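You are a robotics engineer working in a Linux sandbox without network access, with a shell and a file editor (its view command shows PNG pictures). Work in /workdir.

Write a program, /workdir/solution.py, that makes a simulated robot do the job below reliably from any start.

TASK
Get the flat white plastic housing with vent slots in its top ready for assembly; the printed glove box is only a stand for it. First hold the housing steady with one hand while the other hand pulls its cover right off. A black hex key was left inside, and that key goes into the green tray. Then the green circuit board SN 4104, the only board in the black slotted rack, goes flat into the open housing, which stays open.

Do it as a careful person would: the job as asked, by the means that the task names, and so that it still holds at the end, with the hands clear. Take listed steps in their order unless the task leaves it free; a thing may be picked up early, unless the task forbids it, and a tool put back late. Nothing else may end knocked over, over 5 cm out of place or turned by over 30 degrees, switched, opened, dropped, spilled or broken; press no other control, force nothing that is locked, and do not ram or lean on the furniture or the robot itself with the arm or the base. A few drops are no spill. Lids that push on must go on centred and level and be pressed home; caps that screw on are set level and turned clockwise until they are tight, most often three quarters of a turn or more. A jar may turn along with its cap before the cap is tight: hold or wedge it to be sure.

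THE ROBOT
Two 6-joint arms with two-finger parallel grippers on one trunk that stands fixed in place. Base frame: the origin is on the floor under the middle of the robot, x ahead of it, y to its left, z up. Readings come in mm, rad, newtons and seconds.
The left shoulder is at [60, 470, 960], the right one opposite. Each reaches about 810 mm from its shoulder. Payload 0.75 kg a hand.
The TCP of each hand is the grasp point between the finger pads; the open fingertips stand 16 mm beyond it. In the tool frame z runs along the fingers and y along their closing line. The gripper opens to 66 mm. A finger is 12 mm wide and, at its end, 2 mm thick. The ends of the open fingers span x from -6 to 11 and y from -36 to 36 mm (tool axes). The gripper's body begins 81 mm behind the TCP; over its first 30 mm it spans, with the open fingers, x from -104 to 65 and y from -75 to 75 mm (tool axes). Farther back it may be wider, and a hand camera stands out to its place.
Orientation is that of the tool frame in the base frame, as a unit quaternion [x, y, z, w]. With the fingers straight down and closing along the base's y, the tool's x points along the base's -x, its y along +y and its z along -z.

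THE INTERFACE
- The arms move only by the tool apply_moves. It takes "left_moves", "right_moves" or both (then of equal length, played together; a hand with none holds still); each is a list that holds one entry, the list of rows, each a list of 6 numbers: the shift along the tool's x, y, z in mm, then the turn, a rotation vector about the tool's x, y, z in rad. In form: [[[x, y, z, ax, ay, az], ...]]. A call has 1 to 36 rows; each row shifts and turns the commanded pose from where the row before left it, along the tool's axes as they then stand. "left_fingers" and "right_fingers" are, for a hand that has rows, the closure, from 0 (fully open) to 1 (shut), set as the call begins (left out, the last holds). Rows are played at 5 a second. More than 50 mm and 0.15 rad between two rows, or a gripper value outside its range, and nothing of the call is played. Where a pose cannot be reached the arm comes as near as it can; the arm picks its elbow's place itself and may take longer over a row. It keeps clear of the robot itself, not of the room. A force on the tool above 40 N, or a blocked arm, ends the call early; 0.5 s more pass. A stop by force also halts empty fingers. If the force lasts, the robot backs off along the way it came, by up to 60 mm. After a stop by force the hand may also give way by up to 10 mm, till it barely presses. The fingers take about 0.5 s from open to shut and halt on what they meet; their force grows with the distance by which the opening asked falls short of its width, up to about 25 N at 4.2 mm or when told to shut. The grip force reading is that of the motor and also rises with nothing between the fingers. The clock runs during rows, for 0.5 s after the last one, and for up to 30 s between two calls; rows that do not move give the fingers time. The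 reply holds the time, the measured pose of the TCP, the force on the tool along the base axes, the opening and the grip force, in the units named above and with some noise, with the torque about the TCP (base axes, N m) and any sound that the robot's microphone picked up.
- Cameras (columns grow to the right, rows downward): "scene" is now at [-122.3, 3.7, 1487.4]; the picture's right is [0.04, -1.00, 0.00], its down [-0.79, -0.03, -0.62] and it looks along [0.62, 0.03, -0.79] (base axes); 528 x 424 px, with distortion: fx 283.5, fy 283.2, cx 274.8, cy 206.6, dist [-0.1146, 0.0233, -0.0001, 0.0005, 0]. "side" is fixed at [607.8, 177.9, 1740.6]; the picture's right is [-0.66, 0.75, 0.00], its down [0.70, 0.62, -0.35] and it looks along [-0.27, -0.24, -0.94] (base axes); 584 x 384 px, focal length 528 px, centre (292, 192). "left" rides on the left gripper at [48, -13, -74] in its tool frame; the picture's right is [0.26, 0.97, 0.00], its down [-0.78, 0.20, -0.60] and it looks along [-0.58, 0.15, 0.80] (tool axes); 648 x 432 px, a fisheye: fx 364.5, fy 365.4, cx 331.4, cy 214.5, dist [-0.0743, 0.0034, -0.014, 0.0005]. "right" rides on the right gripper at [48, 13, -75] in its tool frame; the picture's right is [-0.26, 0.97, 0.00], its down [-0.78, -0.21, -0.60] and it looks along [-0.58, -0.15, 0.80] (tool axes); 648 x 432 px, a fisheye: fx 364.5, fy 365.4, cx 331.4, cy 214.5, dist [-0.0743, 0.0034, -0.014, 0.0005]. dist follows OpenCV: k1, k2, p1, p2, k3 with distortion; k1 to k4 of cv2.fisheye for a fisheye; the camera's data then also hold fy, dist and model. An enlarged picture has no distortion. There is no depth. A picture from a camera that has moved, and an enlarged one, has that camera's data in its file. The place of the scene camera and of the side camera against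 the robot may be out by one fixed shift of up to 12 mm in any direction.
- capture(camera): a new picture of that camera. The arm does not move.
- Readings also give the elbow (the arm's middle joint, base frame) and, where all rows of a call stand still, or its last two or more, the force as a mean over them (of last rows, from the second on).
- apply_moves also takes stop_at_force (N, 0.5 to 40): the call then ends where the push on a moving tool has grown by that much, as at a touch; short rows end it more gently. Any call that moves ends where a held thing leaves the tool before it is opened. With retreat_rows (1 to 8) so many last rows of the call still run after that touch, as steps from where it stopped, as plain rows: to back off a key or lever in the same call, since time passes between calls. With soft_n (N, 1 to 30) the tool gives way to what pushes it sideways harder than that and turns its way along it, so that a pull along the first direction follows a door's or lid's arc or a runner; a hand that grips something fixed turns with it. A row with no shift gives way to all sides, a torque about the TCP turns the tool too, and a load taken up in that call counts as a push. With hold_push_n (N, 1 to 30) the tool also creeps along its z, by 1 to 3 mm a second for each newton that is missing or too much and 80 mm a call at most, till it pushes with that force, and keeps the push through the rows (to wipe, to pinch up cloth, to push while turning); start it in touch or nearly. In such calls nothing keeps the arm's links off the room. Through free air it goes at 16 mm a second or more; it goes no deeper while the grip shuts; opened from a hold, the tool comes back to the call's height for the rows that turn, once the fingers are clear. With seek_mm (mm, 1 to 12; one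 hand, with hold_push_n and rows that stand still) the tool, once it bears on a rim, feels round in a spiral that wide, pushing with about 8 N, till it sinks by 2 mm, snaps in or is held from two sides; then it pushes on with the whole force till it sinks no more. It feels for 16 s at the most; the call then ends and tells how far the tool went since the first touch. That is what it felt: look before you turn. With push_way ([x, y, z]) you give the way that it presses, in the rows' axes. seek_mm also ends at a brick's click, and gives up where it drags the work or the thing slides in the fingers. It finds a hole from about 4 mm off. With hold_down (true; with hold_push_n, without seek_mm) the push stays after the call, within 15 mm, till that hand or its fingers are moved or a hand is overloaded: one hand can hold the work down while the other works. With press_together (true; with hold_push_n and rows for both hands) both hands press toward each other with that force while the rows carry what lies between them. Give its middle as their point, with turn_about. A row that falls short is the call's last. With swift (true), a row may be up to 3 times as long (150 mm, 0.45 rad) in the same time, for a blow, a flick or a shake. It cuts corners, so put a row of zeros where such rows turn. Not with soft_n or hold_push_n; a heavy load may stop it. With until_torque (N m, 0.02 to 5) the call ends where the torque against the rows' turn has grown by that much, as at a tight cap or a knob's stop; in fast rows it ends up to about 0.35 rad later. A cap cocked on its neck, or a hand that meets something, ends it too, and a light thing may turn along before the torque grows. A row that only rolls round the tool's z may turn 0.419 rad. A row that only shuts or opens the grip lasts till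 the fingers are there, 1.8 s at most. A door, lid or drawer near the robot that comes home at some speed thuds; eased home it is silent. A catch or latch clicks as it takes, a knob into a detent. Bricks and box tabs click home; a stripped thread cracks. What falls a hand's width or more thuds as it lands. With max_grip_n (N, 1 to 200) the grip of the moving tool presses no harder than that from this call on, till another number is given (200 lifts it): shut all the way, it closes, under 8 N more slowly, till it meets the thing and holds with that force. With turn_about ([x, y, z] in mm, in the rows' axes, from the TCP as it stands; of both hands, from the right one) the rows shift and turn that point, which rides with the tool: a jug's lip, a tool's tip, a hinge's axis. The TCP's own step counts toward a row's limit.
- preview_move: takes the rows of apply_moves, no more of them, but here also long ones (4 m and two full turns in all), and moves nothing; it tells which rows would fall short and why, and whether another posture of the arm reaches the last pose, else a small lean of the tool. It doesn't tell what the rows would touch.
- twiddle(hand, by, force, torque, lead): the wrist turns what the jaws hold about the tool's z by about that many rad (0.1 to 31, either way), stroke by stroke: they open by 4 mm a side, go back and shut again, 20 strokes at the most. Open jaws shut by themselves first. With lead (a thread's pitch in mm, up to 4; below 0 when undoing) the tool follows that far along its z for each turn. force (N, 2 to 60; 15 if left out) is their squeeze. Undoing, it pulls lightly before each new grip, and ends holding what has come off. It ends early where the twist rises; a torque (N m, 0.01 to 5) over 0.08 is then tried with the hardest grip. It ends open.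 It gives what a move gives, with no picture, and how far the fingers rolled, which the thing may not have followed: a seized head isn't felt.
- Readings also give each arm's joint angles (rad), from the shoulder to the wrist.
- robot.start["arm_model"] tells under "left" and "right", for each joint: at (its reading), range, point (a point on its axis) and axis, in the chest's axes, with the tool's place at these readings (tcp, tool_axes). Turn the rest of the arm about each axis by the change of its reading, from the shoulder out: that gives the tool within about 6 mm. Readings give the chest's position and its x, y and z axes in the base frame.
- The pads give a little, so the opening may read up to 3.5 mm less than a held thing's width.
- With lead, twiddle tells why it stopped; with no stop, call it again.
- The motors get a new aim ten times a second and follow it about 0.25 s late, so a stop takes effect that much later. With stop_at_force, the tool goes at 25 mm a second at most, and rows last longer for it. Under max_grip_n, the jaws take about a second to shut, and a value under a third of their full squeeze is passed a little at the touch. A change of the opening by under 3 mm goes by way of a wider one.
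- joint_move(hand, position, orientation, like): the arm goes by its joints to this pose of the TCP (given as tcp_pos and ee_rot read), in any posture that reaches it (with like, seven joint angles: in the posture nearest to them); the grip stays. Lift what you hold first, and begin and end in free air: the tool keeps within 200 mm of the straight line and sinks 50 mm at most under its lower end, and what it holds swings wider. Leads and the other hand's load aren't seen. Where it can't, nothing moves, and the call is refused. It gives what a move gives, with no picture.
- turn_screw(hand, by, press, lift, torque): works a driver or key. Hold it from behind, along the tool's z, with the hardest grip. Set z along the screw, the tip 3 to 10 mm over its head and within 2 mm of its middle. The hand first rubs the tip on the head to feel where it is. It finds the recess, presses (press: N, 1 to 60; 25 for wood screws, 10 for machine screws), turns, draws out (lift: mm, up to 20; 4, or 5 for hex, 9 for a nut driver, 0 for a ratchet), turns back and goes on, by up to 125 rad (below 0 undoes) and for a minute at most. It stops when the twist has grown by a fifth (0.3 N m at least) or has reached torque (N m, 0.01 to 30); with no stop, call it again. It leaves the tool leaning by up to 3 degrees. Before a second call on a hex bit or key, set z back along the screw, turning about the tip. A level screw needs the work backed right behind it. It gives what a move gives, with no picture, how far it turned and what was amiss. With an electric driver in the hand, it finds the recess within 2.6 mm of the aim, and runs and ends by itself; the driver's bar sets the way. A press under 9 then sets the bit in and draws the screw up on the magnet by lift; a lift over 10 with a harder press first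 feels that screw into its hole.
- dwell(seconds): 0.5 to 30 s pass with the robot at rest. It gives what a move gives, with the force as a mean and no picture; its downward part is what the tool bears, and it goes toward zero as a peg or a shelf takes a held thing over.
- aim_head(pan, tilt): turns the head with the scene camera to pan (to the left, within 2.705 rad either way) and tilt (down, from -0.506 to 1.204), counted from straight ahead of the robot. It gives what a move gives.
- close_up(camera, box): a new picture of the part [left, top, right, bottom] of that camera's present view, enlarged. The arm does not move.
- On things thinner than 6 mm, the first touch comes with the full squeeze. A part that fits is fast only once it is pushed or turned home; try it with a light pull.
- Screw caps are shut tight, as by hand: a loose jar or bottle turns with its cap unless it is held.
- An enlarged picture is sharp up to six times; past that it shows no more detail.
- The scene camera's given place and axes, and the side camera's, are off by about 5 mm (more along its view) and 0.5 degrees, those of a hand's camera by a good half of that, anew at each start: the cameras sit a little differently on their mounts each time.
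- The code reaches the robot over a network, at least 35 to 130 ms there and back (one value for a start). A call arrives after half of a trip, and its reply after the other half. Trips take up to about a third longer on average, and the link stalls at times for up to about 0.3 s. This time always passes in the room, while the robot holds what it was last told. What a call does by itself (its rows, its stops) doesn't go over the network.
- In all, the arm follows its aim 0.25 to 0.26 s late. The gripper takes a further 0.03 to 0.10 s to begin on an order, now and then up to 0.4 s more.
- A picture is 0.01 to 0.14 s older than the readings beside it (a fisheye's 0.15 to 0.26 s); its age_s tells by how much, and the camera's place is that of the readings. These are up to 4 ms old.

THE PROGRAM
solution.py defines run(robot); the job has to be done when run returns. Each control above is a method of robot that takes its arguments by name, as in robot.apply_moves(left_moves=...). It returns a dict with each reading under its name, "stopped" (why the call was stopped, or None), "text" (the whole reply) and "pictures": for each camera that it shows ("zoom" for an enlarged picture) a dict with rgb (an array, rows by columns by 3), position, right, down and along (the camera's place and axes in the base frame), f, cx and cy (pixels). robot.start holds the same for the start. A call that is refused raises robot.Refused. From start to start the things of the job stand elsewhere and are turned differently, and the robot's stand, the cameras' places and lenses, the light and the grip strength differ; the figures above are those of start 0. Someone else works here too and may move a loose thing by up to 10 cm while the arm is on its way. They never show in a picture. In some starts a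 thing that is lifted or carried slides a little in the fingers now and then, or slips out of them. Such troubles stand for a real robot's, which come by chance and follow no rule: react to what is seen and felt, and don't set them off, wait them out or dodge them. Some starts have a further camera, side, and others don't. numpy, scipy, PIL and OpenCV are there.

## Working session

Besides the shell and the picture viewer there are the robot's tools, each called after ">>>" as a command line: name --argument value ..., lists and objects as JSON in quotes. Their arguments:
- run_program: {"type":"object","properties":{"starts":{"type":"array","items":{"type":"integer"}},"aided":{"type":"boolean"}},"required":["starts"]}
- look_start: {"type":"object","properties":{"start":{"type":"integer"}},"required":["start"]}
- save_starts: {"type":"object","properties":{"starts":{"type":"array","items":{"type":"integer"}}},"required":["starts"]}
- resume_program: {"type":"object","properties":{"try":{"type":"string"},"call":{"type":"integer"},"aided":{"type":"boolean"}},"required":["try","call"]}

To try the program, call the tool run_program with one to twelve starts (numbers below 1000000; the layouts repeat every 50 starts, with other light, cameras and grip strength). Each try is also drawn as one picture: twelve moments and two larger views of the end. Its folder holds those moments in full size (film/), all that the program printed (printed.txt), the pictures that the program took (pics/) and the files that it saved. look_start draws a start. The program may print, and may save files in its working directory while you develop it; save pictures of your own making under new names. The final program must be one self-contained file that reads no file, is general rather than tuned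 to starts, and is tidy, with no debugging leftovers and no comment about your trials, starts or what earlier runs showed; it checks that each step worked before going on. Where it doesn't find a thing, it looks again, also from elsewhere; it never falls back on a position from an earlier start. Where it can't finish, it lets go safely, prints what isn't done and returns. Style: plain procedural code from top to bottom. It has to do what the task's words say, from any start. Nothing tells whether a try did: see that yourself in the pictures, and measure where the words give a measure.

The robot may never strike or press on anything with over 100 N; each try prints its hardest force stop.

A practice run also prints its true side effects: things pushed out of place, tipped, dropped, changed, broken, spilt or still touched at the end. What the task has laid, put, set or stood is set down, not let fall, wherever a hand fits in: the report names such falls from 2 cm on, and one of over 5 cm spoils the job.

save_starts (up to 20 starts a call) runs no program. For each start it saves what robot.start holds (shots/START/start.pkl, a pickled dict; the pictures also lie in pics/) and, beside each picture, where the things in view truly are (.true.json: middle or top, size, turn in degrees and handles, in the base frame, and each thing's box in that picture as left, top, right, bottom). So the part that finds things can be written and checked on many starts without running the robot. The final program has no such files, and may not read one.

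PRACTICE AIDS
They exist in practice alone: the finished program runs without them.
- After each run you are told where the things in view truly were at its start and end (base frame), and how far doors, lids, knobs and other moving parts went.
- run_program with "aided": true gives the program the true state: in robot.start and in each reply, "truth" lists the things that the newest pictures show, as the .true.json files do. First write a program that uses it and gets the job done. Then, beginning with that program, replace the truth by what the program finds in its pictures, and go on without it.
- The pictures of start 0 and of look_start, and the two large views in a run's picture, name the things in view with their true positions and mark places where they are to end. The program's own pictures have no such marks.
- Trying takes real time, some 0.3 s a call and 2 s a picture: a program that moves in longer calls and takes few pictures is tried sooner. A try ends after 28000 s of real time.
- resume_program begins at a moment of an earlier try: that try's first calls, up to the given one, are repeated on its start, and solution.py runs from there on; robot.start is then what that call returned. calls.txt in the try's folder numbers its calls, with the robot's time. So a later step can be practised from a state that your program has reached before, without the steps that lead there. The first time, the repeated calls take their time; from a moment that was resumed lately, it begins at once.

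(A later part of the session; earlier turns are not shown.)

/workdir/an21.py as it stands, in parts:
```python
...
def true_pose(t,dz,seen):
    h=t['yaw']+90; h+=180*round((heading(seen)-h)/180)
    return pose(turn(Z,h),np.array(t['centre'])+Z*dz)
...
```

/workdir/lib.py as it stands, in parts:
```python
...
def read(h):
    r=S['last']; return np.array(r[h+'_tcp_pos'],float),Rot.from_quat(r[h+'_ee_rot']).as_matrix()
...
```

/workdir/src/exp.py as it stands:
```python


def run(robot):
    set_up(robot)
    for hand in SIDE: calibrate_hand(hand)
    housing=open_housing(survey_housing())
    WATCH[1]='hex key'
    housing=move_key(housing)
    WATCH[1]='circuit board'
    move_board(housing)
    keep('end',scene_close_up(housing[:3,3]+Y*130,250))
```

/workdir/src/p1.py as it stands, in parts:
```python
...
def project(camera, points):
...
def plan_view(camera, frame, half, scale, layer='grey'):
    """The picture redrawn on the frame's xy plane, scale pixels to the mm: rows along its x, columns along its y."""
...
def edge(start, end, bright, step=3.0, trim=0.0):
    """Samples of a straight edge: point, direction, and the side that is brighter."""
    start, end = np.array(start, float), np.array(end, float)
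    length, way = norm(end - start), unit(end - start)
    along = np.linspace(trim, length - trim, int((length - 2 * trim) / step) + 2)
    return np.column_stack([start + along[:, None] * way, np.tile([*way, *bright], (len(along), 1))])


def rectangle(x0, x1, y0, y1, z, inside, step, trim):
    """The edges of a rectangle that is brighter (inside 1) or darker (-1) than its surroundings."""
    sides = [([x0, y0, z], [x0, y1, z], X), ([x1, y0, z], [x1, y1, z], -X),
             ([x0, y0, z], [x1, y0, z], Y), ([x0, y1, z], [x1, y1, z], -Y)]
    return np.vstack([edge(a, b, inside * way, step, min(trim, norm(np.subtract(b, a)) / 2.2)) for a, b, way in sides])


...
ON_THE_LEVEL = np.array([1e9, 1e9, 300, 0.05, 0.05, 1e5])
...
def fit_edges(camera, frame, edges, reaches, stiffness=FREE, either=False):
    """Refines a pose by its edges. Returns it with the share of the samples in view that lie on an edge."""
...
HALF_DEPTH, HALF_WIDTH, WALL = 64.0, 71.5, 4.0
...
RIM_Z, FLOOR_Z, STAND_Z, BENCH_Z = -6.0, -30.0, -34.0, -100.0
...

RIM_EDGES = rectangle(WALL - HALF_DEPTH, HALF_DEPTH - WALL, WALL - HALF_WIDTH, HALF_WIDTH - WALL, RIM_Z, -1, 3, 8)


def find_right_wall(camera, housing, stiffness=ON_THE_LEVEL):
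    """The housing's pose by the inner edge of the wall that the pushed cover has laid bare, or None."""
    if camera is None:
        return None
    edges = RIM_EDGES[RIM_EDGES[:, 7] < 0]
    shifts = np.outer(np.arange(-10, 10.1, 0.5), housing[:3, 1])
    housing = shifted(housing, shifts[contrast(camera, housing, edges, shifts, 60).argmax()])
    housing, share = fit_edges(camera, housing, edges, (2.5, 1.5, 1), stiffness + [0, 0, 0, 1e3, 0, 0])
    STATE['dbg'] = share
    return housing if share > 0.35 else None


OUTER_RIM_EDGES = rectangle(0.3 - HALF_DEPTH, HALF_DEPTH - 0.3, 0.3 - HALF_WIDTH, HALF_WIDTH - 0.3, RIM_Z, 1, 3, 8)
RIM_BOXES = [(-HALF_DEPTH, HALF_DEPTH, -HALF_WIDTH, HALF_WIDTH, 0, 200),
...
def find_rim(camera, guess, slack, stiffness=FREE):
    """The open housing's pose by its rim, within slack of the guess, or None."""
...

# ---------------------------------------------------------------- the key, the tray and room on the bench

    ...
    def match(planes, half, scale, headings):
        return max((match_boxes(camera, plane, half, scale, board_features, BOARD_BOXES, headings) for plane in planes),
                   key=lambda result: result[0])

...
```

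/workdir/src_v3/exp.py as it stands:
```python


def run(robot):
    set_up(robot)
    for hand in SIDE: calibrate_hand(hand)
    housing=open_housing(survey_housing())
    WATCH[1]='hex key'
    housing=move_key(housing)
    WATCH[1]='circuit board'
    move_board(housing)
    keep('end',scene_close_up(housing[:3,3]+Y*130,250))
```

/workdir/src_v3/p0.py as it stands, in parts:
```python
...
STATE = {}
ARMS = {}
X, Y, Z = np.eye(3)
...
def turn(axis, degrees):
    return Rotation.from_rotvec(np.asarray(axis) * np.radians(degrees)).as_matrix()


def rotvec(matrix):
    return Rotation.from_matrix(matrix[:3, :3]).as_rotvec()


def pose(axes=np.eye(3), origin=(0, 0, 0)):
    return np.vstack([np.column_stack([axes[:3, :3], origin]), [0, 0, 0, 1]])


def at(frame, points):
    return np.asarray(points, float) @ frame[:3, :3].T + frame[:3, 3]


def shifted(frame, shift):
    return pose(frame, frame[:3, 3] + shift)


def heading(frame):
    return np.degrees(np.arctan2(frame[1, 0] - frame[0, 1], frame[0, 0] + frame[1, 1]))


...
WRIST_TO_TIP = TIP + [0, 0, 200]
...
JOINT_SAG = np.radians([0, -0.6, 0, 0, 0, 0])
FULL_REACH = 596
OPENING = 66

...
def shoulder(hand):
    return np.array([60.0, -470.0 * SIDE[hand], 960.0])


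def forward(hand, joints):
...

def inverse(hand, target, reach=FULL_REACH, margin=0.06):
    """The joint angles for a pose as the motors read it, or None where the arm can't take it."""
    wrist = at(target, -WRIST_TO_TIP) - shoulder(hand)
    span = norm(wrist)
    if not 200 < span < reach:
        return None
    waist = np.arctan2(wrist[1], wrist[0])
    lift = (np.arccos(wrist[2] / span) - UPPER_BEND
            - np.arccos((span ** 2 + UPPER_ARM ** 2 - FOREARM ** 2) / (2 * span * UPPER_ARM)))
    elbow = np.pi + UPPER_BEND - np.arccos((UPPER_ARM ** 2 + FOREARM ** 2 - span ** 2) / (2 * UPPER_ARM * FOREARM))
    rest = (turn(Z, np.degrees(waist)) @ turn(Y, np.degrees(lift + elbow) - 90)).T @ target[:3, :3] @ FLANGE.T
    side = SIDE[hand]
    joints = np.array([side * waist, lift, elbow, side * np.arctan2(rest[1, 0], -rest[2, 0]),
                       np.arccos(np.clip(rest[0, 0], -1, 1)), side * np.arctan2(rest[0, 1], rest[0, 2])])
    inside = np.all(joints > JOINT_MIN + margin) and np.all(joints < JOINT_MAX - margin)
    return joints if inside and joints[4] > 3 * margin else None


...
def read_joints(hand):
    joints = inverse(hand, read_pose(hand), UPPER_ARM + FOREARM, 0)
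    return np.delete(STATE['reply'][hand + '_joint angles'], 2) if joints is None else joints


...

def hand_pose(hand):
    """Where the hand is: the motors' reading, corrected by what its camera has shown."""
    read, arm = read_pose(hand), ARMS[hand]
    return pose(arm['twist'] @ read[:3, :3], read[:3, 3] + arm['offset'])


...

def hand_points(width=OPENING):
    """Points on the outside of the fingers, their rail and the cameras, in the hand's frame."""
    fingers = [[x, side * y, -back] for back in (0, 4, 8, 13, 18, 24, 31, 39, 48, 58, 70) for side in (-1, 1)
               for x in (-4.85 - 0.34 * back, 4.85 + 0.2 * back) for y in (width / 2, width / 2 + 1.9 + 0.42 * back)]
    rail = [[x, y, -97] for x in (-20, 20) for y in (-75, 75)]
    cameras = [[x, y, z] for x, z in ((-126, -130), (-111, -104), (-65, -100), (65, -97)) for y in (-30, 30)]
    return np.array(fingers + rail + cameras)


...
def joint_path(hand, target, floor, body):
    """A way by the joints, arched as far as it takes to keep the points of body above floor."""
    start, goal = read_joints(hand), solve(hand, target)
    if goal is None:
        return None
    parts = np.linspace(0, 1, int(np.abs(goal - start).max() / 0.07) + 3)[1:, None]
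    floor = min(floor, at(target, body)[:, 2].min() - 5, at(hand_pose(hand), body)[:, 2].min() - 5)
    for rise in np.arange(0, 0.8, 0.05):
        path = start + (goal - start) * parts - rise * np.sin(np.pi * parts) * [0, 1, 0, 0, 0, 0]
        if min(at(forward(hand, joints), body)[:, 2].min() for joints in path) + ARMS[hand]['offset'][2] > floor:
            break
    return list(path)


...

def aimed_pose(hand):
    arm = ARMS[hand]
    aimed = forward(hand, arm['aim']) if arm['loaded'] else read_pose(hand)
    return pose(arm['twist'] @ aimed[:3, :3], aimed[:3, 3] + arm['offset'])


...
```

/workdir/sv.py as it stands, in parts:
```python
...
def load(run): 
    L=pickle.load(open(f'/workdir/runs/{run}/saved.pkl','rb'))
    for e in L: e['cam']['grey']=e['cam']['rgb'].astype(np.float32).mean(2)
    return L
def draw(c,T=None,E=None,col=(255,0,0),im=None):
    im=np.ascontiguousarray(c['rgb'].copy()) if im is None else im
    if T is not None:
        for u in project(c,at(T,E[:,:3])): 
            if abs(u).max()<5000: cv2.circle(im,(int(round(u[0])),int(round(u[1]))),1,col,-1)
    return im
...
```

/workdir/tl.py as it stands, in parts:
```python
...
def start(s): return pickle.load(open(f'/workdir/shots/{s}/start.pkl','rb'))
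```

```bash
cd /workdir; cp -r src src_v4; python3 - <<'EOF'
def sub(p,a,b,new):
    i=p.index(a); j=p.index(b,i) if b else len(p); return p[:i]+new+p[j:]
p=open('src/p0.py').read()
p=p.replace('''def inverse(hand, target, reach=FULL_REACH, margin=0.06):
    """The joint angles for a pose as the motors read it, or None where the arm can't take it."""''','''def inverse(hand, target, reach=FULL_REACH, margin=0.06, offsets=0):
    """The joint angles for a pose, less their offsets, or None where the arm can't take it."""''')
p=p.replace("side * np.arctan2(rest[0, 1], rest[0, 2])])\n","side * np.arctan2(rest[0, 1], rest[0, 2])]) - offsets\n")
p=sub(p,'def hand_pose','def hand_points','''def true_pose(hand, joints, errors=None):
    """Where the hand is at these readings, given the arm's errors: six joint offsets and a shift of its base."""
    errors = ARMS[hand]['errors'] if errors is None else errors
    return shifted(forward(hand, joints + errors[:6]), errors[6:])


def hand_pose(hand):
    return true_pose(hand, read_joints(hand))


def tip(hand):
    return hand_pose(hand)[:3, 3]


def calibrate(hand, seen, known):
    """Corrects the arm's errors (a Kalman filter) by a thing that its camera shows at seen and that lies at known."""
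    def miss(errors):
        thing = true_pose(hand, read_joints(hand), errors) @ relative
        return np.concatenate([(thing - known)[:3, 3], rotvec(thing @ inv(known))])

    arm, relative = ARMS[hand], inv(hand_pose(hand)) @ seen
    before, doubt = arm['errors'], arm['doubt'] + np.diag(ERROR_DRIFT ** 2)
    for _ in range(3):
        errors = arm['errors']
        slope = np.column_stack([miss(errors + 1e-4 * step) - miss(errors) for step in np.eye(9)]) / 1e-4
        gain = doubt @ slope.T @ inv(slope @ doubt @ slope.T + np.diag(SIGHT_NOISE ** 2))
        arm['errors'] = before - gain @ (miss(errors) - slope @ (errors - before))
    arm['doubt'] = doubt - gain @ slope @ doubt


def solve(hand, target, reach=FULL_REACH, margin=0.06):
    errors = ARMS[hand]['errors']
    return inverse(hand, shifted(target, -errors[6:]), reach, margin, errors[:6])


def strain(hand, *targets):
    """How far the arm has to stretch beyond its comfortable reach for these poses; infinite where it can't."""
    if any(solve(hand, target, FULL_REACH - 5, 0.15) is None for target in targets):
        return np.inf
    base = shoulder(hand) + ARMS[hand]['errors'][6:]
    return max(0, *(norm(at(target, -WRIST_TO_TIP) - base) - 520 for target in targets))


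''')
p=p.replace("FULL_REACH = 596\n","""ERROR_DOUBT = np.array([*np.radians([1.2, 1, 1.3, 3, 1.7, 4.5]), 7, 7, 7])
ERROR_DRIFT = np.array([*np.radians([0.1, 0.1, 0.1, 0.2, 0.2, 0.2]), 4, 4, 3])
SIGHT_NOISE = np.array([0.3, 0.3, 0.3, *np.radians([0.2, 0.2, 0.4])])
FULL_REACH = 596
""")
p=p.replace("if min(at(forward(hand, joints), body)[:, 2].min() for joints in path) + ARMS[hand]['offset'][2] > floor:","if min(at(true_pose(hand, joints), body)[:, 2].min() for joints in path) > floor:")
p=sub(p,'def aimed_pose','def lag','''def aimed_pose(hand):
    return true_pose(hand, ARMS[hand]['aim']) if ARMS[hand]['loaded'] else hand_pose(hand)


''')
open('src/p0.py','w').write(p)

p=open('src/p1.py').read()
p=sub(p,'OUTER_RIM_EDGES =','# ---------------------------------------------------------------- the key','''def find_rim(camera, guess, slack):
    """The open housing's pose, level and at the height of the guess, by the edges of its white rim, or None."""
    if camera is None:
        return None
    view = plan_view(camera, shifted(guess, Z * RIM_Z), slack + 100, 1)
    white = np.percentile(view, 98)
    slopes = np.dstack(np.gradient(cv2.GaussianBlur(np.maximum(view, 0.8 * white), (0, 0), 0.9)))
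    matches = []
    for angle in np.arange(-12, 12.1, 1.5) if slack > 20 else (-1.5, 0, 1.5):
        scores = 0
        for sample in RIM_EDGES.reshape(-1, 3, 3) @ turn(Z, angle).T:
            row, column = (sample[0, :2] + 100).astype(int)
            steps = slopes[row:row + 2 * slack + 1, column:column + 2 * slack + 1] @ sample[2, :2]
            scores = scores + np.clip(steps, -3, 3) + 0.3 * steps * (1 + 4 * (abs(sample[2, 0] * sample[2, 1]) > 0.1))
        shift = np.subtract(np.unravel_index(scores.argmax(), scores.shape), slack)
        matches.append((scores.max() / len(RIM_EDGES), guess @ pose(turn(Z, angle), [*shift, 0])))
    score, housing = max(matches, key=lambda match: match[0])
    housing, share = fit_edges(camera, housing, RIM_EDGES, (1.5, 1.2, 1), ON_THE_LEVEL)
    STATE['dbg'] = round(float(score), 2), round(share, 2)
    return housing if score > 1 else None


''')
p=sub(p,'RIM_EDGES = rectangle','def find_right_wall','''def rim_outline(inset, inside):
    """The edges of the housing's outline with its round corners, drawn in by inset."""
    x, y, radius = HALF_DEPTH - 8, HALF_WIDTH - 8, 8 - inset
    corners = [[*np.sign(way) * [x, y, 0] + radius * way + Z * RIM_Z, *np.cross(Z, way), *-inside * way]
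               for way in turn(Z[None] * np.arange(0.5, 12)[:, None], 30) @ X]
    return np.vstack([rectangle(-x - radius, x + radius, -y - radius, y + radius, RIM_Z, inside, 3, radius), corners])


RIM_EDGES = np.vstack([rim_outline(0.3, 1), rim_outline(WALL, -1)])
RIGHT_WALL_EDGES = edge([-52, WALL - HALF_WIDTH, RIM_Z], [52, WALL - HALF_WIDTH, RIM_Z], -Y)


''')
p=p.replace("edges = RIM_EDGES[RIM_EDGES[:, 7] < 0]","edges = RIGHT_WALL_EDGES")
open('src/p1.py','w').write(p)
EOF
./mk.sh exp.py; cat > t_rim.py <<'EOF'
import pickle,time,sys
from sv import *
S=pickle.load(open('rimset.pkl','rb')); S2=pickle.load(open('rimset2.pkl','rb')); rng=np.random.default_rng(0); ims=[]
for e,e2 in zip(S,S2):
    if e['n']=='027_start0' and e['i'] in (19,31,39,51,59,60): e['ref']=e2['ref']
mid=rim_outline(2,1)
def gained(e,tgt):
    c=e['cam']; g=c['rgb'].astype(np.float32).mean(2); v=np.median(map_coordinates(g,project(c,at(e['ref'],mid[:,:3])).T[::-1],order=1))
    rgb=c['rgb'] if tgt==0 else np.clip(np.minimum(c['rgb']*(tgt/v),255)+rng.normal(0,1.5,c['rgb'].shape),0,255).astype(np.uint8)
    return dict(c,rgb=rgb,grey=rgb.astype(np.float32).mean(2))
if __name__=='__main__':
  seen=set()
  for e in S:
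    if e['ref'] is None or e['cam']['rgb'].shape[0]!=425 or e['i']==73 or (e['n'],e['i']//12) in seen: continue
    seen.add((e['n'],e['i']//12)); row=[]
    for tgt in (0,280,300,325):
        d=gained(e,tgt); t=time.time(); r=find_rim(d,shifted(pose(origin=e['ref'][:3,3]),[*rng.uniform(-40,40,2),0]),110)
        row.append(f"{None if r is None else (r-e['ref'])[:2,3].round(1)} {'' if r is None else round(heading(r)-heading(e['ref']),1)} {STATE['dbg']}")
    print(e['n'],e['i'],*row,f'{time.time()-t:.1f}s',sep=' | ')
EOF
python3 t_rim.py
```

```text
026_start3 | 36 | [-0.  -0.3] 0.0 (5.99, 0.82) | [ 0.2 -0.3] -0.1 (3.87, 0.39) | [ 0.3 -1.9] 0.0 (3.02, 0.3) | [-4.8  4.1] -5.3 (3.01, 0.14) | 2.6s
026_start3 | 49 | [-0.  -0.1] -0.0 (5.93, 0.85) | [ 0.2 -0.1] 0.0 (3.86, 0.38) | [ 0.3 -0.3] -0.1 (2.93, 0.31) | [-4.9  4.2] -5.8 (2.84, 0.15) | 2.5s
026_start3 | 60 | [ 0.  -0.1] -0.0 (6.12, 0.94) | [ 0.1 -0.1] 0.1 (3.94, 0.38) | [0.2 0.2] -0.0 (3.0, 0.28) | [-3.6  3.8] -5.1 (2.68, 0.15) | 2.8s
027_start0 | 26 | [ 0. -0.] 0.0 (5.71, 0.97) | [ 0.1 -0.2] 0.0 (3.73, 0.43) | [0.1 0.3] 0.1 (2.82, 0.28) | [ 98.1 143.2] 7.6 (3.41, 0.26) | 3.0s
027_start0 | 36 | [0. 0.] -0.0 (5.61, 0.94) | [ 0.1 -0.3] 0.0 (3.63, 0.41) | [ 0.2 -0.5] 0.1 (2.9, 0.35) | [-3.5 -3.4] 4.2 (2.45, 0.13) | 2.7s
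027_start0 | 55 | [-0.  0.] 0.0 (5.61, 0.94) | [ 0.2 -0.3] 0.1 (3.7, 0.39) | [ 0.2 -0.5] 0.2 (2.85, 0.35) | [74.5  0.8] -8.2 (2.65, 0.22) | 3.0s
027_start42 | 26 | [0. 0.] 0.0 (6.6, 0.96) | [-0.1 -0. ] 0.1 (4.46, 0.57) | [-0.1  0. ] 0.1 (3.36, 0.48) | [-5.2  5.7] -5.5 (3.18, 0.12) | 2.9s
027_start7 | 30 | [ 0. -0.] -0.0 (6.57, 0.95) | [ 0.  -0.3] 0.0 (4.48, 0.58) | [ 0.1 -0.3] 0.1 (3.38, 0.34) | [ 0.2 -0.3] 0.1 (2.73, 0.3) | 2.9s
```

```bash
cd /workdir; python3 - <<'EOF'
from t_rim import *
import glob
ims=[]
for n in ('81','48'): ims.append(pickle.load(open(f'shots/{n}/start.pkl','rb'))['pictures']['scene']['rgb'])
for e in S:
    if (e['n'],e['i']) in (('026_start3',36),('027_start0',36),('027_start42',26)):
        d=gained(e,325); r=find_rim(d,pose(origin=e['ref'][:3,3]),110); ims.append(draw(d,r,RIM_EDGES))
mos(ims,3,'a.png',0.85)
EOF
```

```text
(no output)
```

View /workdir/a.png

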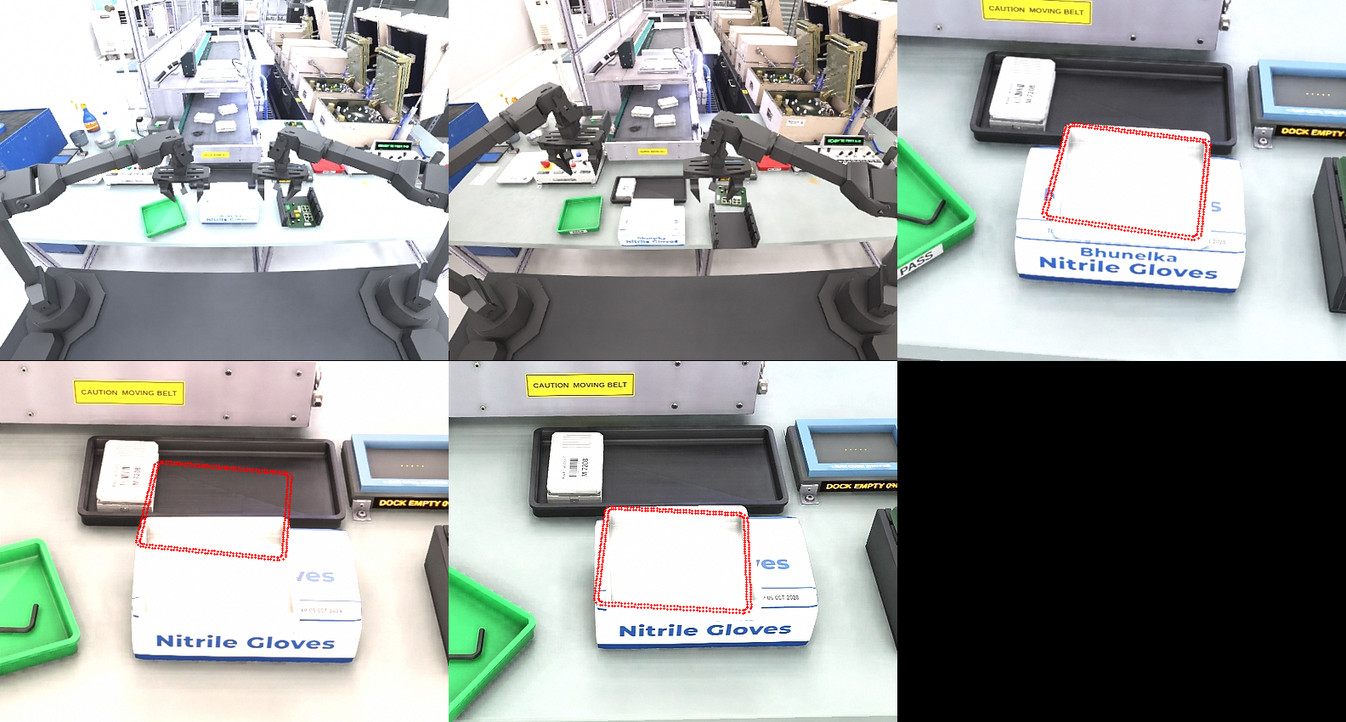

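```bash
cd /workdir; ls; wc -l src/*.py; cat mk.sh lg.sh; cat src/p0.py
```

```text
V.pkl
a.png
an1.py
an10.py
an11.py
an12.py
an13.py
an14.py
an15.py
an16.py
an17.py
an18.py
an19.py
an2.py
an20.py
an21.py
an22.py
an3.py
an4.py
an5.py
an6.py
an7.py
an8.py
an8a.py
an9.py
b.png
core.py
exp.py
jl.py
jl2.py
kin.py
lg.sh
lib.py
lib0.py
m_scene.png
m_side.png
mk.sh
mos.py
pics
plot.py
rim2.py
rimset.pkl
rimset.py
rimset2.pkl
runs
shots
solution.py
src
src_v1
src_v2
src_v3
src_v4
start0
sv.py
t_rim.py
tl.py
vis.py
   47 src/dev.py
   11 src/exp.py
   39 src/exp2.py
  346 src/p0.py
  426 src/p1.py
  124 src/p3.py
  533 src/p4.py
 1526 total
#!/bin/bash
cd /workdir/src; cat p0.py p1.py $(ls p2.py 2>/dev/null) p3.py $(ls p4.py 2>/dev/null) > ../core.py; cat ../core.py $1 dev.py > ../solution.py; cd ..; python3 -c "import solution"
#!/bin/bash
d=$(ls -d /workdir/runs/*_start$1 | tail -1); grep -v "close_up\|capture" $d/log.txt | sed 's/housing:/H/; s/cover:/C/; s/board:/B/; s/key:/K/; s/, /,/g; s/  */ /g; s/\[ /[/g; s/ \]/]/g' | cut -c1-${2:-170}
"""Opens the vented housing, puts the hex key into the green tray and lays the circuit board into the housing.

Lengths are in mm. A pose is a 4 x 4 matrix. A hand's pose has the tool's axes and lies midway between the fingertips.
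"""
import cv2
import numpy as np
from numpy.linalg import inv, norm
from scipy.ndimage import gaussian_filter1d, map_coordinates
from scipy.spatial.transform import Rotation

STATE = {}
ARMS = {}
X, Y, Z = np.eye(3)
NOTHING = np.zeros((0, 3))


# ---------------------------------------------------------------- geometry

def unit(vector):
    return np.asarray(vector, float) / norm(vector)


def turn(axis, degrees):
    return Rotation.from_rotvec(np.asarray(axis) * np.radians(degrees)).as_matrix()


def rotvec(matrix):
    return Rotation.from_matrix(matrix[:3, :3]).as_rotvec()


def pose(axes=np.eye(3), origin=(0, 0, 0)):
    return np.vstack([np.column_stack([axes[:3, :3], origin]), [0, 0, 0, 1]])


def at(frame, points):
    return np.asarray(points, float) @ frame[:3, :3].T + frame[:3, 3]


def shifted(frame, shift):
    return pose(frame, frame[:3, 3] + shift)


def heading(frame):
    return np.degrees(np.arctan2(frame[1, 0] - frame[0, 1], frame[0, 0] + frame[1, 1]))


def tilt(frame):
    return np.degrees(np.arccos(np.clip(frame[2, 2], -1, 1)))


def levelled(frame):
    return pose(turn(Z, heading(frame)), frame[:3, 3])


def between(start, end, step, angle_step):
    """Evenly spaced poses on the straight way from start (left out) to end."""
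    shift, spin = end[:3, 3] - start[:3, 3], rotvec(end @ inv(start))
    count = int(max(norm(shift) / step, norm(spin) / angle_step)) + 1
    return [pose(Rotation.from_rotvec(spin * part).as_matrix() @ start[:3, :3], start[:3, 3] + shift * part)
            for part in np.arange(1, count + 1) / count]


# ---------------------------------------------------------------- the arms

SIDE = {'left': -1, 'right': 1}
UPPER_ARM, UPPER_BEND, FOREARM = 305.94, 0.1974, 300.0
TIP = np.array([3.5, 0, 16])
WRIST_TO_TIP = TIP + [0, 0, 200]
FLANGE = np.array([[0, 0, 1.0], [0, 1, 0], [-1, 0, 0]])
JOINT_MIN = np.array([-3.054, -1.815, 0.035, -3.054, -1.833, -3.054])
JOINT_MAX = np.array([3.054, 1.222, 3.107, 3.054, 2.199, 3.054])
JOINT_PLAY = np.radians([[-0.15, 0, -0.32, -0.12, -0.25, -0.1], [0.15, 0.68, 0.36, 0.08, 0.05, 0.12]])
SHOULDER_LOAD = np.radians([-2.3, -0.76]) / 500
JOINT_SAG = np.radians([0, -0.6, 0, 0, 0, 0])
ERROR_DOUBT = np.array([*np.radians([1.2, 1, 1.3, 3, 1.7, 4.5]), 7, 7, 7])
ERROR_DRIFT = np.array([*np.radians([0.1, 0.1, 0.1, 0.2, 0.2, 0.2]), 4, 4, 3])
SIGHT_NOISE = np.array([0.3, 0.3, 0.3, *np.radians([0.2, 0.2, 0.4])])
FULL_REACH = 596
OPENING = 66


def pointing(azimuth, pitch, roll=0):
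    """Tool axes for fingers that point to azimuth and dip by pitch; at roll 0 the hand's camera is underneath."""
    return turn(Z, azimuth) @ turn(Y, pitch) @ turn(X, roll) @ FLANGE


def shoulder(hand):
    return np.array([60.0, -470.0 * SIDE[hand], 960.0])


def forward(hand, joints):
    waist, lift, elbow, twist, bend, roll = np.degrees(joints)
    side = SIDE[hand]
    upper = turn(Z, side * waist) @ turn(Y, lift + np.degrees(UPPER_BEND))
    fore = turn(Z, side * waist) @ turn(Y, lift + elbow - 90)
    tool = fore @ turn(X, side * twist) @ turn(Y, bend) @ turn(X, side * roll) @ FLANGE
    return pose(tool, shoulder(hand) + upper @ Z * UPPER_ARM + fore @ X * FOREARM + tool @ WRIST_TO_TIP)


def inverse(hand, target, reach=FULL_REACH, margin=0.06, offsets=0):
    """The joint angles for a pose, less their offsets, or None where the arm can't take it."""
    wrist = at(target, -WRIST_TO_TIP) - shoulder(hand)
    span = norm(wrist)
    if not 200 < span < reach:
        return None
    waist = np.arctan2(wrist[1], wrist[0])
    lift = (np.arccos(wrist[2] / span) - UPPER_BEND
            - np.arccos((span ** 2 + UPPER_ARM ** 2 - FOREARM ** 2) / (2 * span * UPPER_ARM)))
    elbow = np.pi + UPPER_BEND - np.arccos((UPPER_ARM ** 2 + FOREARM ** 2 - span ** 2) / (2 * UPPER_ARM * FOREARM))
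    rest = (turn(Z, np.degrees(waist)) @ turn(Y, np.degrees(lift + elbow) - 90)).T @ target[:3, :3] @ FLANGE.T
    side = SIDE[hand]
    joints = np.array([side * waist, lift, elbow, side * np.arctan2(rest[1, 0], -rest[2, 0]),
                       np.arccos(np.clip(rest[0, 0], -1, 1)), side * np.arctan2(rest[0, 1], rest[0, 2])]) - offsets
    inside = np.all(joints > JOINT_MIN + margin) and np.all(joints < JOINT_MAX - margin)
    return joints if inside and joints[4] > 3 * margin else None


def read_pose(hand):
    reply = STATE['reply']
    tool = pose(Rotation.from_quat(reply[hand + '_ee_rot']).as_matrix(), reply[hand + '_tcp_pos'])
    return pose(tool, at(tool, TIP))


def read_joints(hand):
    joints = inverse(hand, read_pose(hand), UPPER_ARM + FOREARM, 0)
    return np.delete(STATE['reply'][hand + '_joint angles'], 2) if joints is None else joints


def opening(hand):
    return STATE['reply'][hand + '_opening']


def true_pose(hand, joints, errors=None):
    """Where the hand is at these readings, given the arm's errors: six joint offsets and a shift of its base."""
    errors = ARMS[hand]['errors'] if errors is None else errors
    return shifted(forward(hand, joints + errors[:6]), errors[6:])


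def hand_pose(hand):
    return true_pose(hand, read_joints(hand))


def tip(hand):
    return hand_pose(hand)[:3, 3]


def calibrate(hand, seen, known):
    """Corrects the arm's errors (a Kalman filter) by a thing that its camera shows at seen and that lies at known."""
    def miss(errors):
        thing = true_pose(hand, read_joints(hand), errors) @ relative
        return np.concatenate([(thing - known)[:3, 3], rotvec(thing @ inv(known))])

    arm, relative = ARMS[hand], inv(hand_pose(hand)) @ seen
    before, doubt = arm['errors'], arm['doubt'] + np.diag(ERROR_DRIFT ** 2)
    for _ in range(3):
        errors = arm['errors']
        slope = np.column_stack([miss(errors + 1e-4 * step) - miss(errors) for step in np.eye(9)]) / 1e-4
        gain = doubt @ slope.T @ inv(slope @ doubt @ slope.T + np.diag(SIGHT_NOISE ** 2))
        arm['errors'] = before - gain @ (miss(errors) - slope @ (errors - before))
    arm['doubt'] = doubt - gain @ slope @ doubt


def solve(hand, target, reach=FULL_REACH, margin=0.06):
    errors = ARMS[hand]['errors']
    return inverse(hand, shifted(target, -errors[6:]), reach, margin, errors[:6])


def strain(hand, *targets):
    """How far the arm has to stretch beyond its comfortable reach for these poses; infinite where it can't."""
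    if any(solve(hand, target, FULL_REACH - 5, 0.15) is None for target in targets):
        return np.inf
    base = shoulder(hand) + ARMS[hand]['errors'][6:]
    return max(0, *(norm(at(target, -WRIST_TO_TIP) - base) - 520 for target in targets))


def hand_points(width=OPENING):
    """Points on the outside of the fingers, their rail and the cameras, in the hand's frame."""
    fingers = [[x, side * y, -back] for back in (0, 4, 8, 13, 18, 24, 31, 39, 48, 58, 70) for side in (-1, 1)
               for x in (-4.85 - 0.34 * back, 4.85 + 0.2 * back) for y in (width / 2, width / 2 + 1.9 + 0.42 * back)]
    rail = [[x, y, -97] for x in (-20, 20) for y in (-75, 75)]
    cameras = [[x, y, z] for x, z in ((-126, -130), (-111, -104), (-65, -100), (65, -97)) for y in (-30, 30)]
    return np.array(fingers + rail + cameras)


def intrusion(points, boxes):
    """How deep the points reach into the boxes (frame, x0, x1, y0, y1, top), which stand on the ground."""
    deepest = 0
    for frame, x0, x1, y0, y1, top in boxes:
        x, y, z = at(inv(frame), points).T
        deepest = max(deepest, np.min([x - x0, x1 - x, y - y0, y1 - y, top - z], 0).max())
    return deepest


def first_reachable(hand, options, reach=FULL_REACH - 8, extras=()):
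    """The first pose that the arm takes with room to spare, also when shifted by each of extras."""
    for option in options:
        if all(solve(hand, shifted(option, extra), reach, 0.15) is not None for extra in (0, *extras)):
            return option
    return None


def leads(hand, joints):
    """How far each joint trails its order while its angle falls (first row) and while it grows (second row)."""
    lever = norm((at(forward(hand, joints), -WRIST_TO_TIP / 2) - shoulder(hand))[:2])
    trailing = JOINT_PLAY.copy()
    trailing[:, 1] += ARMS[hand]['stiction'] + lever * SHOULDER_LOAD
    return trailing


def drive(hand, path, width=None, pressing=False, rest=1):
    """Plays a list of joint angles, each joint led by its friction. Returns False after a stop.

    A free move teaches the shoulder's friction. From one pressing call to the next the path goes on from the last
    aim, so what the hand is short of stays as force.
    """
    arm = ARMS[hand]
    joints = arm['aim'] if pressing and arm['loaded'] else read_joints(hand)
    last, rows, driven = forward(hand, arm['order']), [], False
    if path and arm['loaded'] and not pressing:
        arm['order'] = joints + np.clip(arm['order'] - joints, *leads(hand, joints))
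    for following in path:
        way = (following > joints).astype(int)
        going = np.abs(following - joints) > np.radians(np.where(way == arm['way'], 0.02, 0.07))
        arm['way'] = np.where(going, way, arm['way'])
        arm['order'] = np.where(going, following + leads(hand, following)[way, range(6)], arm['order'])
        joints, driven = np.where(going, following, joints), driven or going[1]
        for frame in between(last, forward(hand, arm['order']), 45, 0.14):
            step = pose(origin=TIP) @ inv(last) @ frame @ pose(origin=-TIP)
            rows.append([*map(float, step[:3, 3]), *map(float, rotvec(step))])
            last = frame
    if path:
        arm.update(aim=joints, loaded=pressing)
    if width is not None:
        arm['closure'] = float(1 - width / OPENING)
    rows += [[0.0] * 6] * rest
    for first in range(0, len(rows), 36):
        STATE['reply'] = STATE['robot'].apply_moves(
            **{hand + '_moves': [rows[first:first + 36]], hand + '_fingers': arm['closure']})
        STATE['heard'] += [line for line in STATE['reply']['text'].splitlines() if line.startswith('heard')]
        if STATE['reply']['stopped']:
            arm.update(order=read_joints(hand), aim=read_joints(hand), loaded=True)
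            return False
    if driven and not pressing:
        aimed, read = forward(hand, joints)[:3, 3], read_pose(hand)[:3, 3]
        too_high = (read - aimed)[2] / max(norm((aimed - shoulder(hand))[:2]), 300)
        arm['stiction'][arm['way'][1]] += np.clip(0.5 * too_high, -0.005, 0.005)
        arm['stiction'] = np.clip(arm['stiction'], -0.015, 0.015)
    return True


def straight_path(hand, start, target, step):
    """The joint angles along a straight way, or None where the arm can't follow it."""
    path = [solve(hand, frame, FULL_REACH + 4, 0.02) for frame in between(start, target, step, step / 250)]
    if any(joints is None for joints in path) or np.abs(np.diff(path, axis=0)).max(initial=0) > 0.35:
        return None
    return path


def joint_path(hand, target, floor, body):
    """A way by the joints, arched as far as it takes to keep the points of body above floor."""
    start, goal = read_joints(hand), solve(hand, target)
    if goal is None:
        return None
    parts = np.linspace(0, 1, int(np.abs(goal - start).max() / 0.07) + 3)[1:, None]
    floor = min(floor, at(target, body)[:, 2].min() - 5, at(hand_pose(hand), body)[:, 2].min() - 5)
    for rise in np.arange(0, 0.8, 0.05):
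        path = start + (goal - start) * parts - rise * np.sin(np.pi * parts) * [0, 1, 0, 0, 0, 0]
        if min(at(true_pose(hand, joints), body)[:, 2].min() for joints in path) > floor:
            break
    return list(path)


def follow(hand, path, target, width=None, pressing=False):
    if path is None:
        raise RuntimeError(f'the {hand} arm cannot reach {target[:3, 3].round()}')
    return drive(hand, path, width, pressing)


def move(hand, target, step=25, tolerance=np.inf, width=None):
    """A straight move through free air, repeated till the hand is within tolerance (one for all axes, or three)."""
    for _ in range(7):
        done = follow(hand, straight_path(hand, hand_pose(hand), target, step), target, width)
        if done and np.all(np.abs(tip(hand) - target[:3, 3]) < tolerance):
            return
    if norm(tip(hand) - target[:3, 3]) > 8:
        raise RuntimeError(f'the {hand} hand is held up on its way')


def shift_hand(hand, shift, step=15):
    """Moves by as much of the shift as the arm reaches."""
    for part in (1, 0.8, 0.6, 0.4, 0.2):
        target = shifted(hand_pose(hand), part * np.asarray(shift))
        if straight_path(hand, hand_pose(hand), target, step) is not None:
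            return move(hand, target, step)


def travel(hand, target, width=None, load=NOTHING, step=25):
    """A move up, across above all that stands on the bench, and down; load has the corners of a held thing."""
    body, floor = np.vstack([hand_points(), load]), STATE['floor']
    if (norm(at(target, body) - at(hand_pose(hand), body), axis=1).max() < 70
            and straight_path(hand, hand_pose(hand), target, step) is not None):
        return move(hand, target, step, width=width)
    rise = floor - at(hand_pose(hand), body)[:, 2].min()
    if rise > 3:
        shift_hand(hand, Z * rise, step)
    rise = max(0, floor - at(target, body)[:, 2].min())
    above = first_reachable(hand, [shifted(target, Z * rise * part) for part in (1, 0.7, 0.4)], FULL_REACH - 4)
    above = target if above is None else above
    for _ in range(4):
        path = straight_path(hand, hand_pose(hand), above, step) if len(load) else None
        if follow(hand, path or joint_path(hand, above, floor, body), above, width):
            return move(hand, target, step) if rise > 0 else None
    raise RuntimeError(f'the {hand} hand is held up on its way')


def aimed_pose(hand):
    return true_pose(hand, ARMS[hand]['aim']) if ARMS[hand]['loaded'] else hand_pose(hand)


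def lag(hand):
    """How far a pressing hand is short of its aim."""
    return aimed_pose(hand)[:3, 3] - tip(hand)


def press_to(hand, target, step=10, width=None):
    """A straight move of the aim, for a hand that may touch something. Returns False after a stop."""
    return follow(hand, straight_path(hand, aimed_pose(hand), target, step), target, width, pressing=True)


def nudge(hand, shift):
    return press_to(hand, shifted(aimed_pose(hand), shift))


def lower_onto(hand, target, beyond):
    """Goes down to the target, and up to beyond farther, till the hand is borne. Returns its height above the target."""
    free = press_to(hand, shifted(target, Z * 1.5), 4)
    while free and lag(hand)[2] > -2.5 and aimed_pose(hand)[2, 3] > target[2, 3] - beyond:
        free = nudge(hand, -2 * Z)
    return tip(hand)[2] - target[2, 3]


def set_fingers(hand, width, rest=5):
    for _ in range(3):
        if drive(hand, [], width, rest=rest):
            break
    return opening(hand)
```

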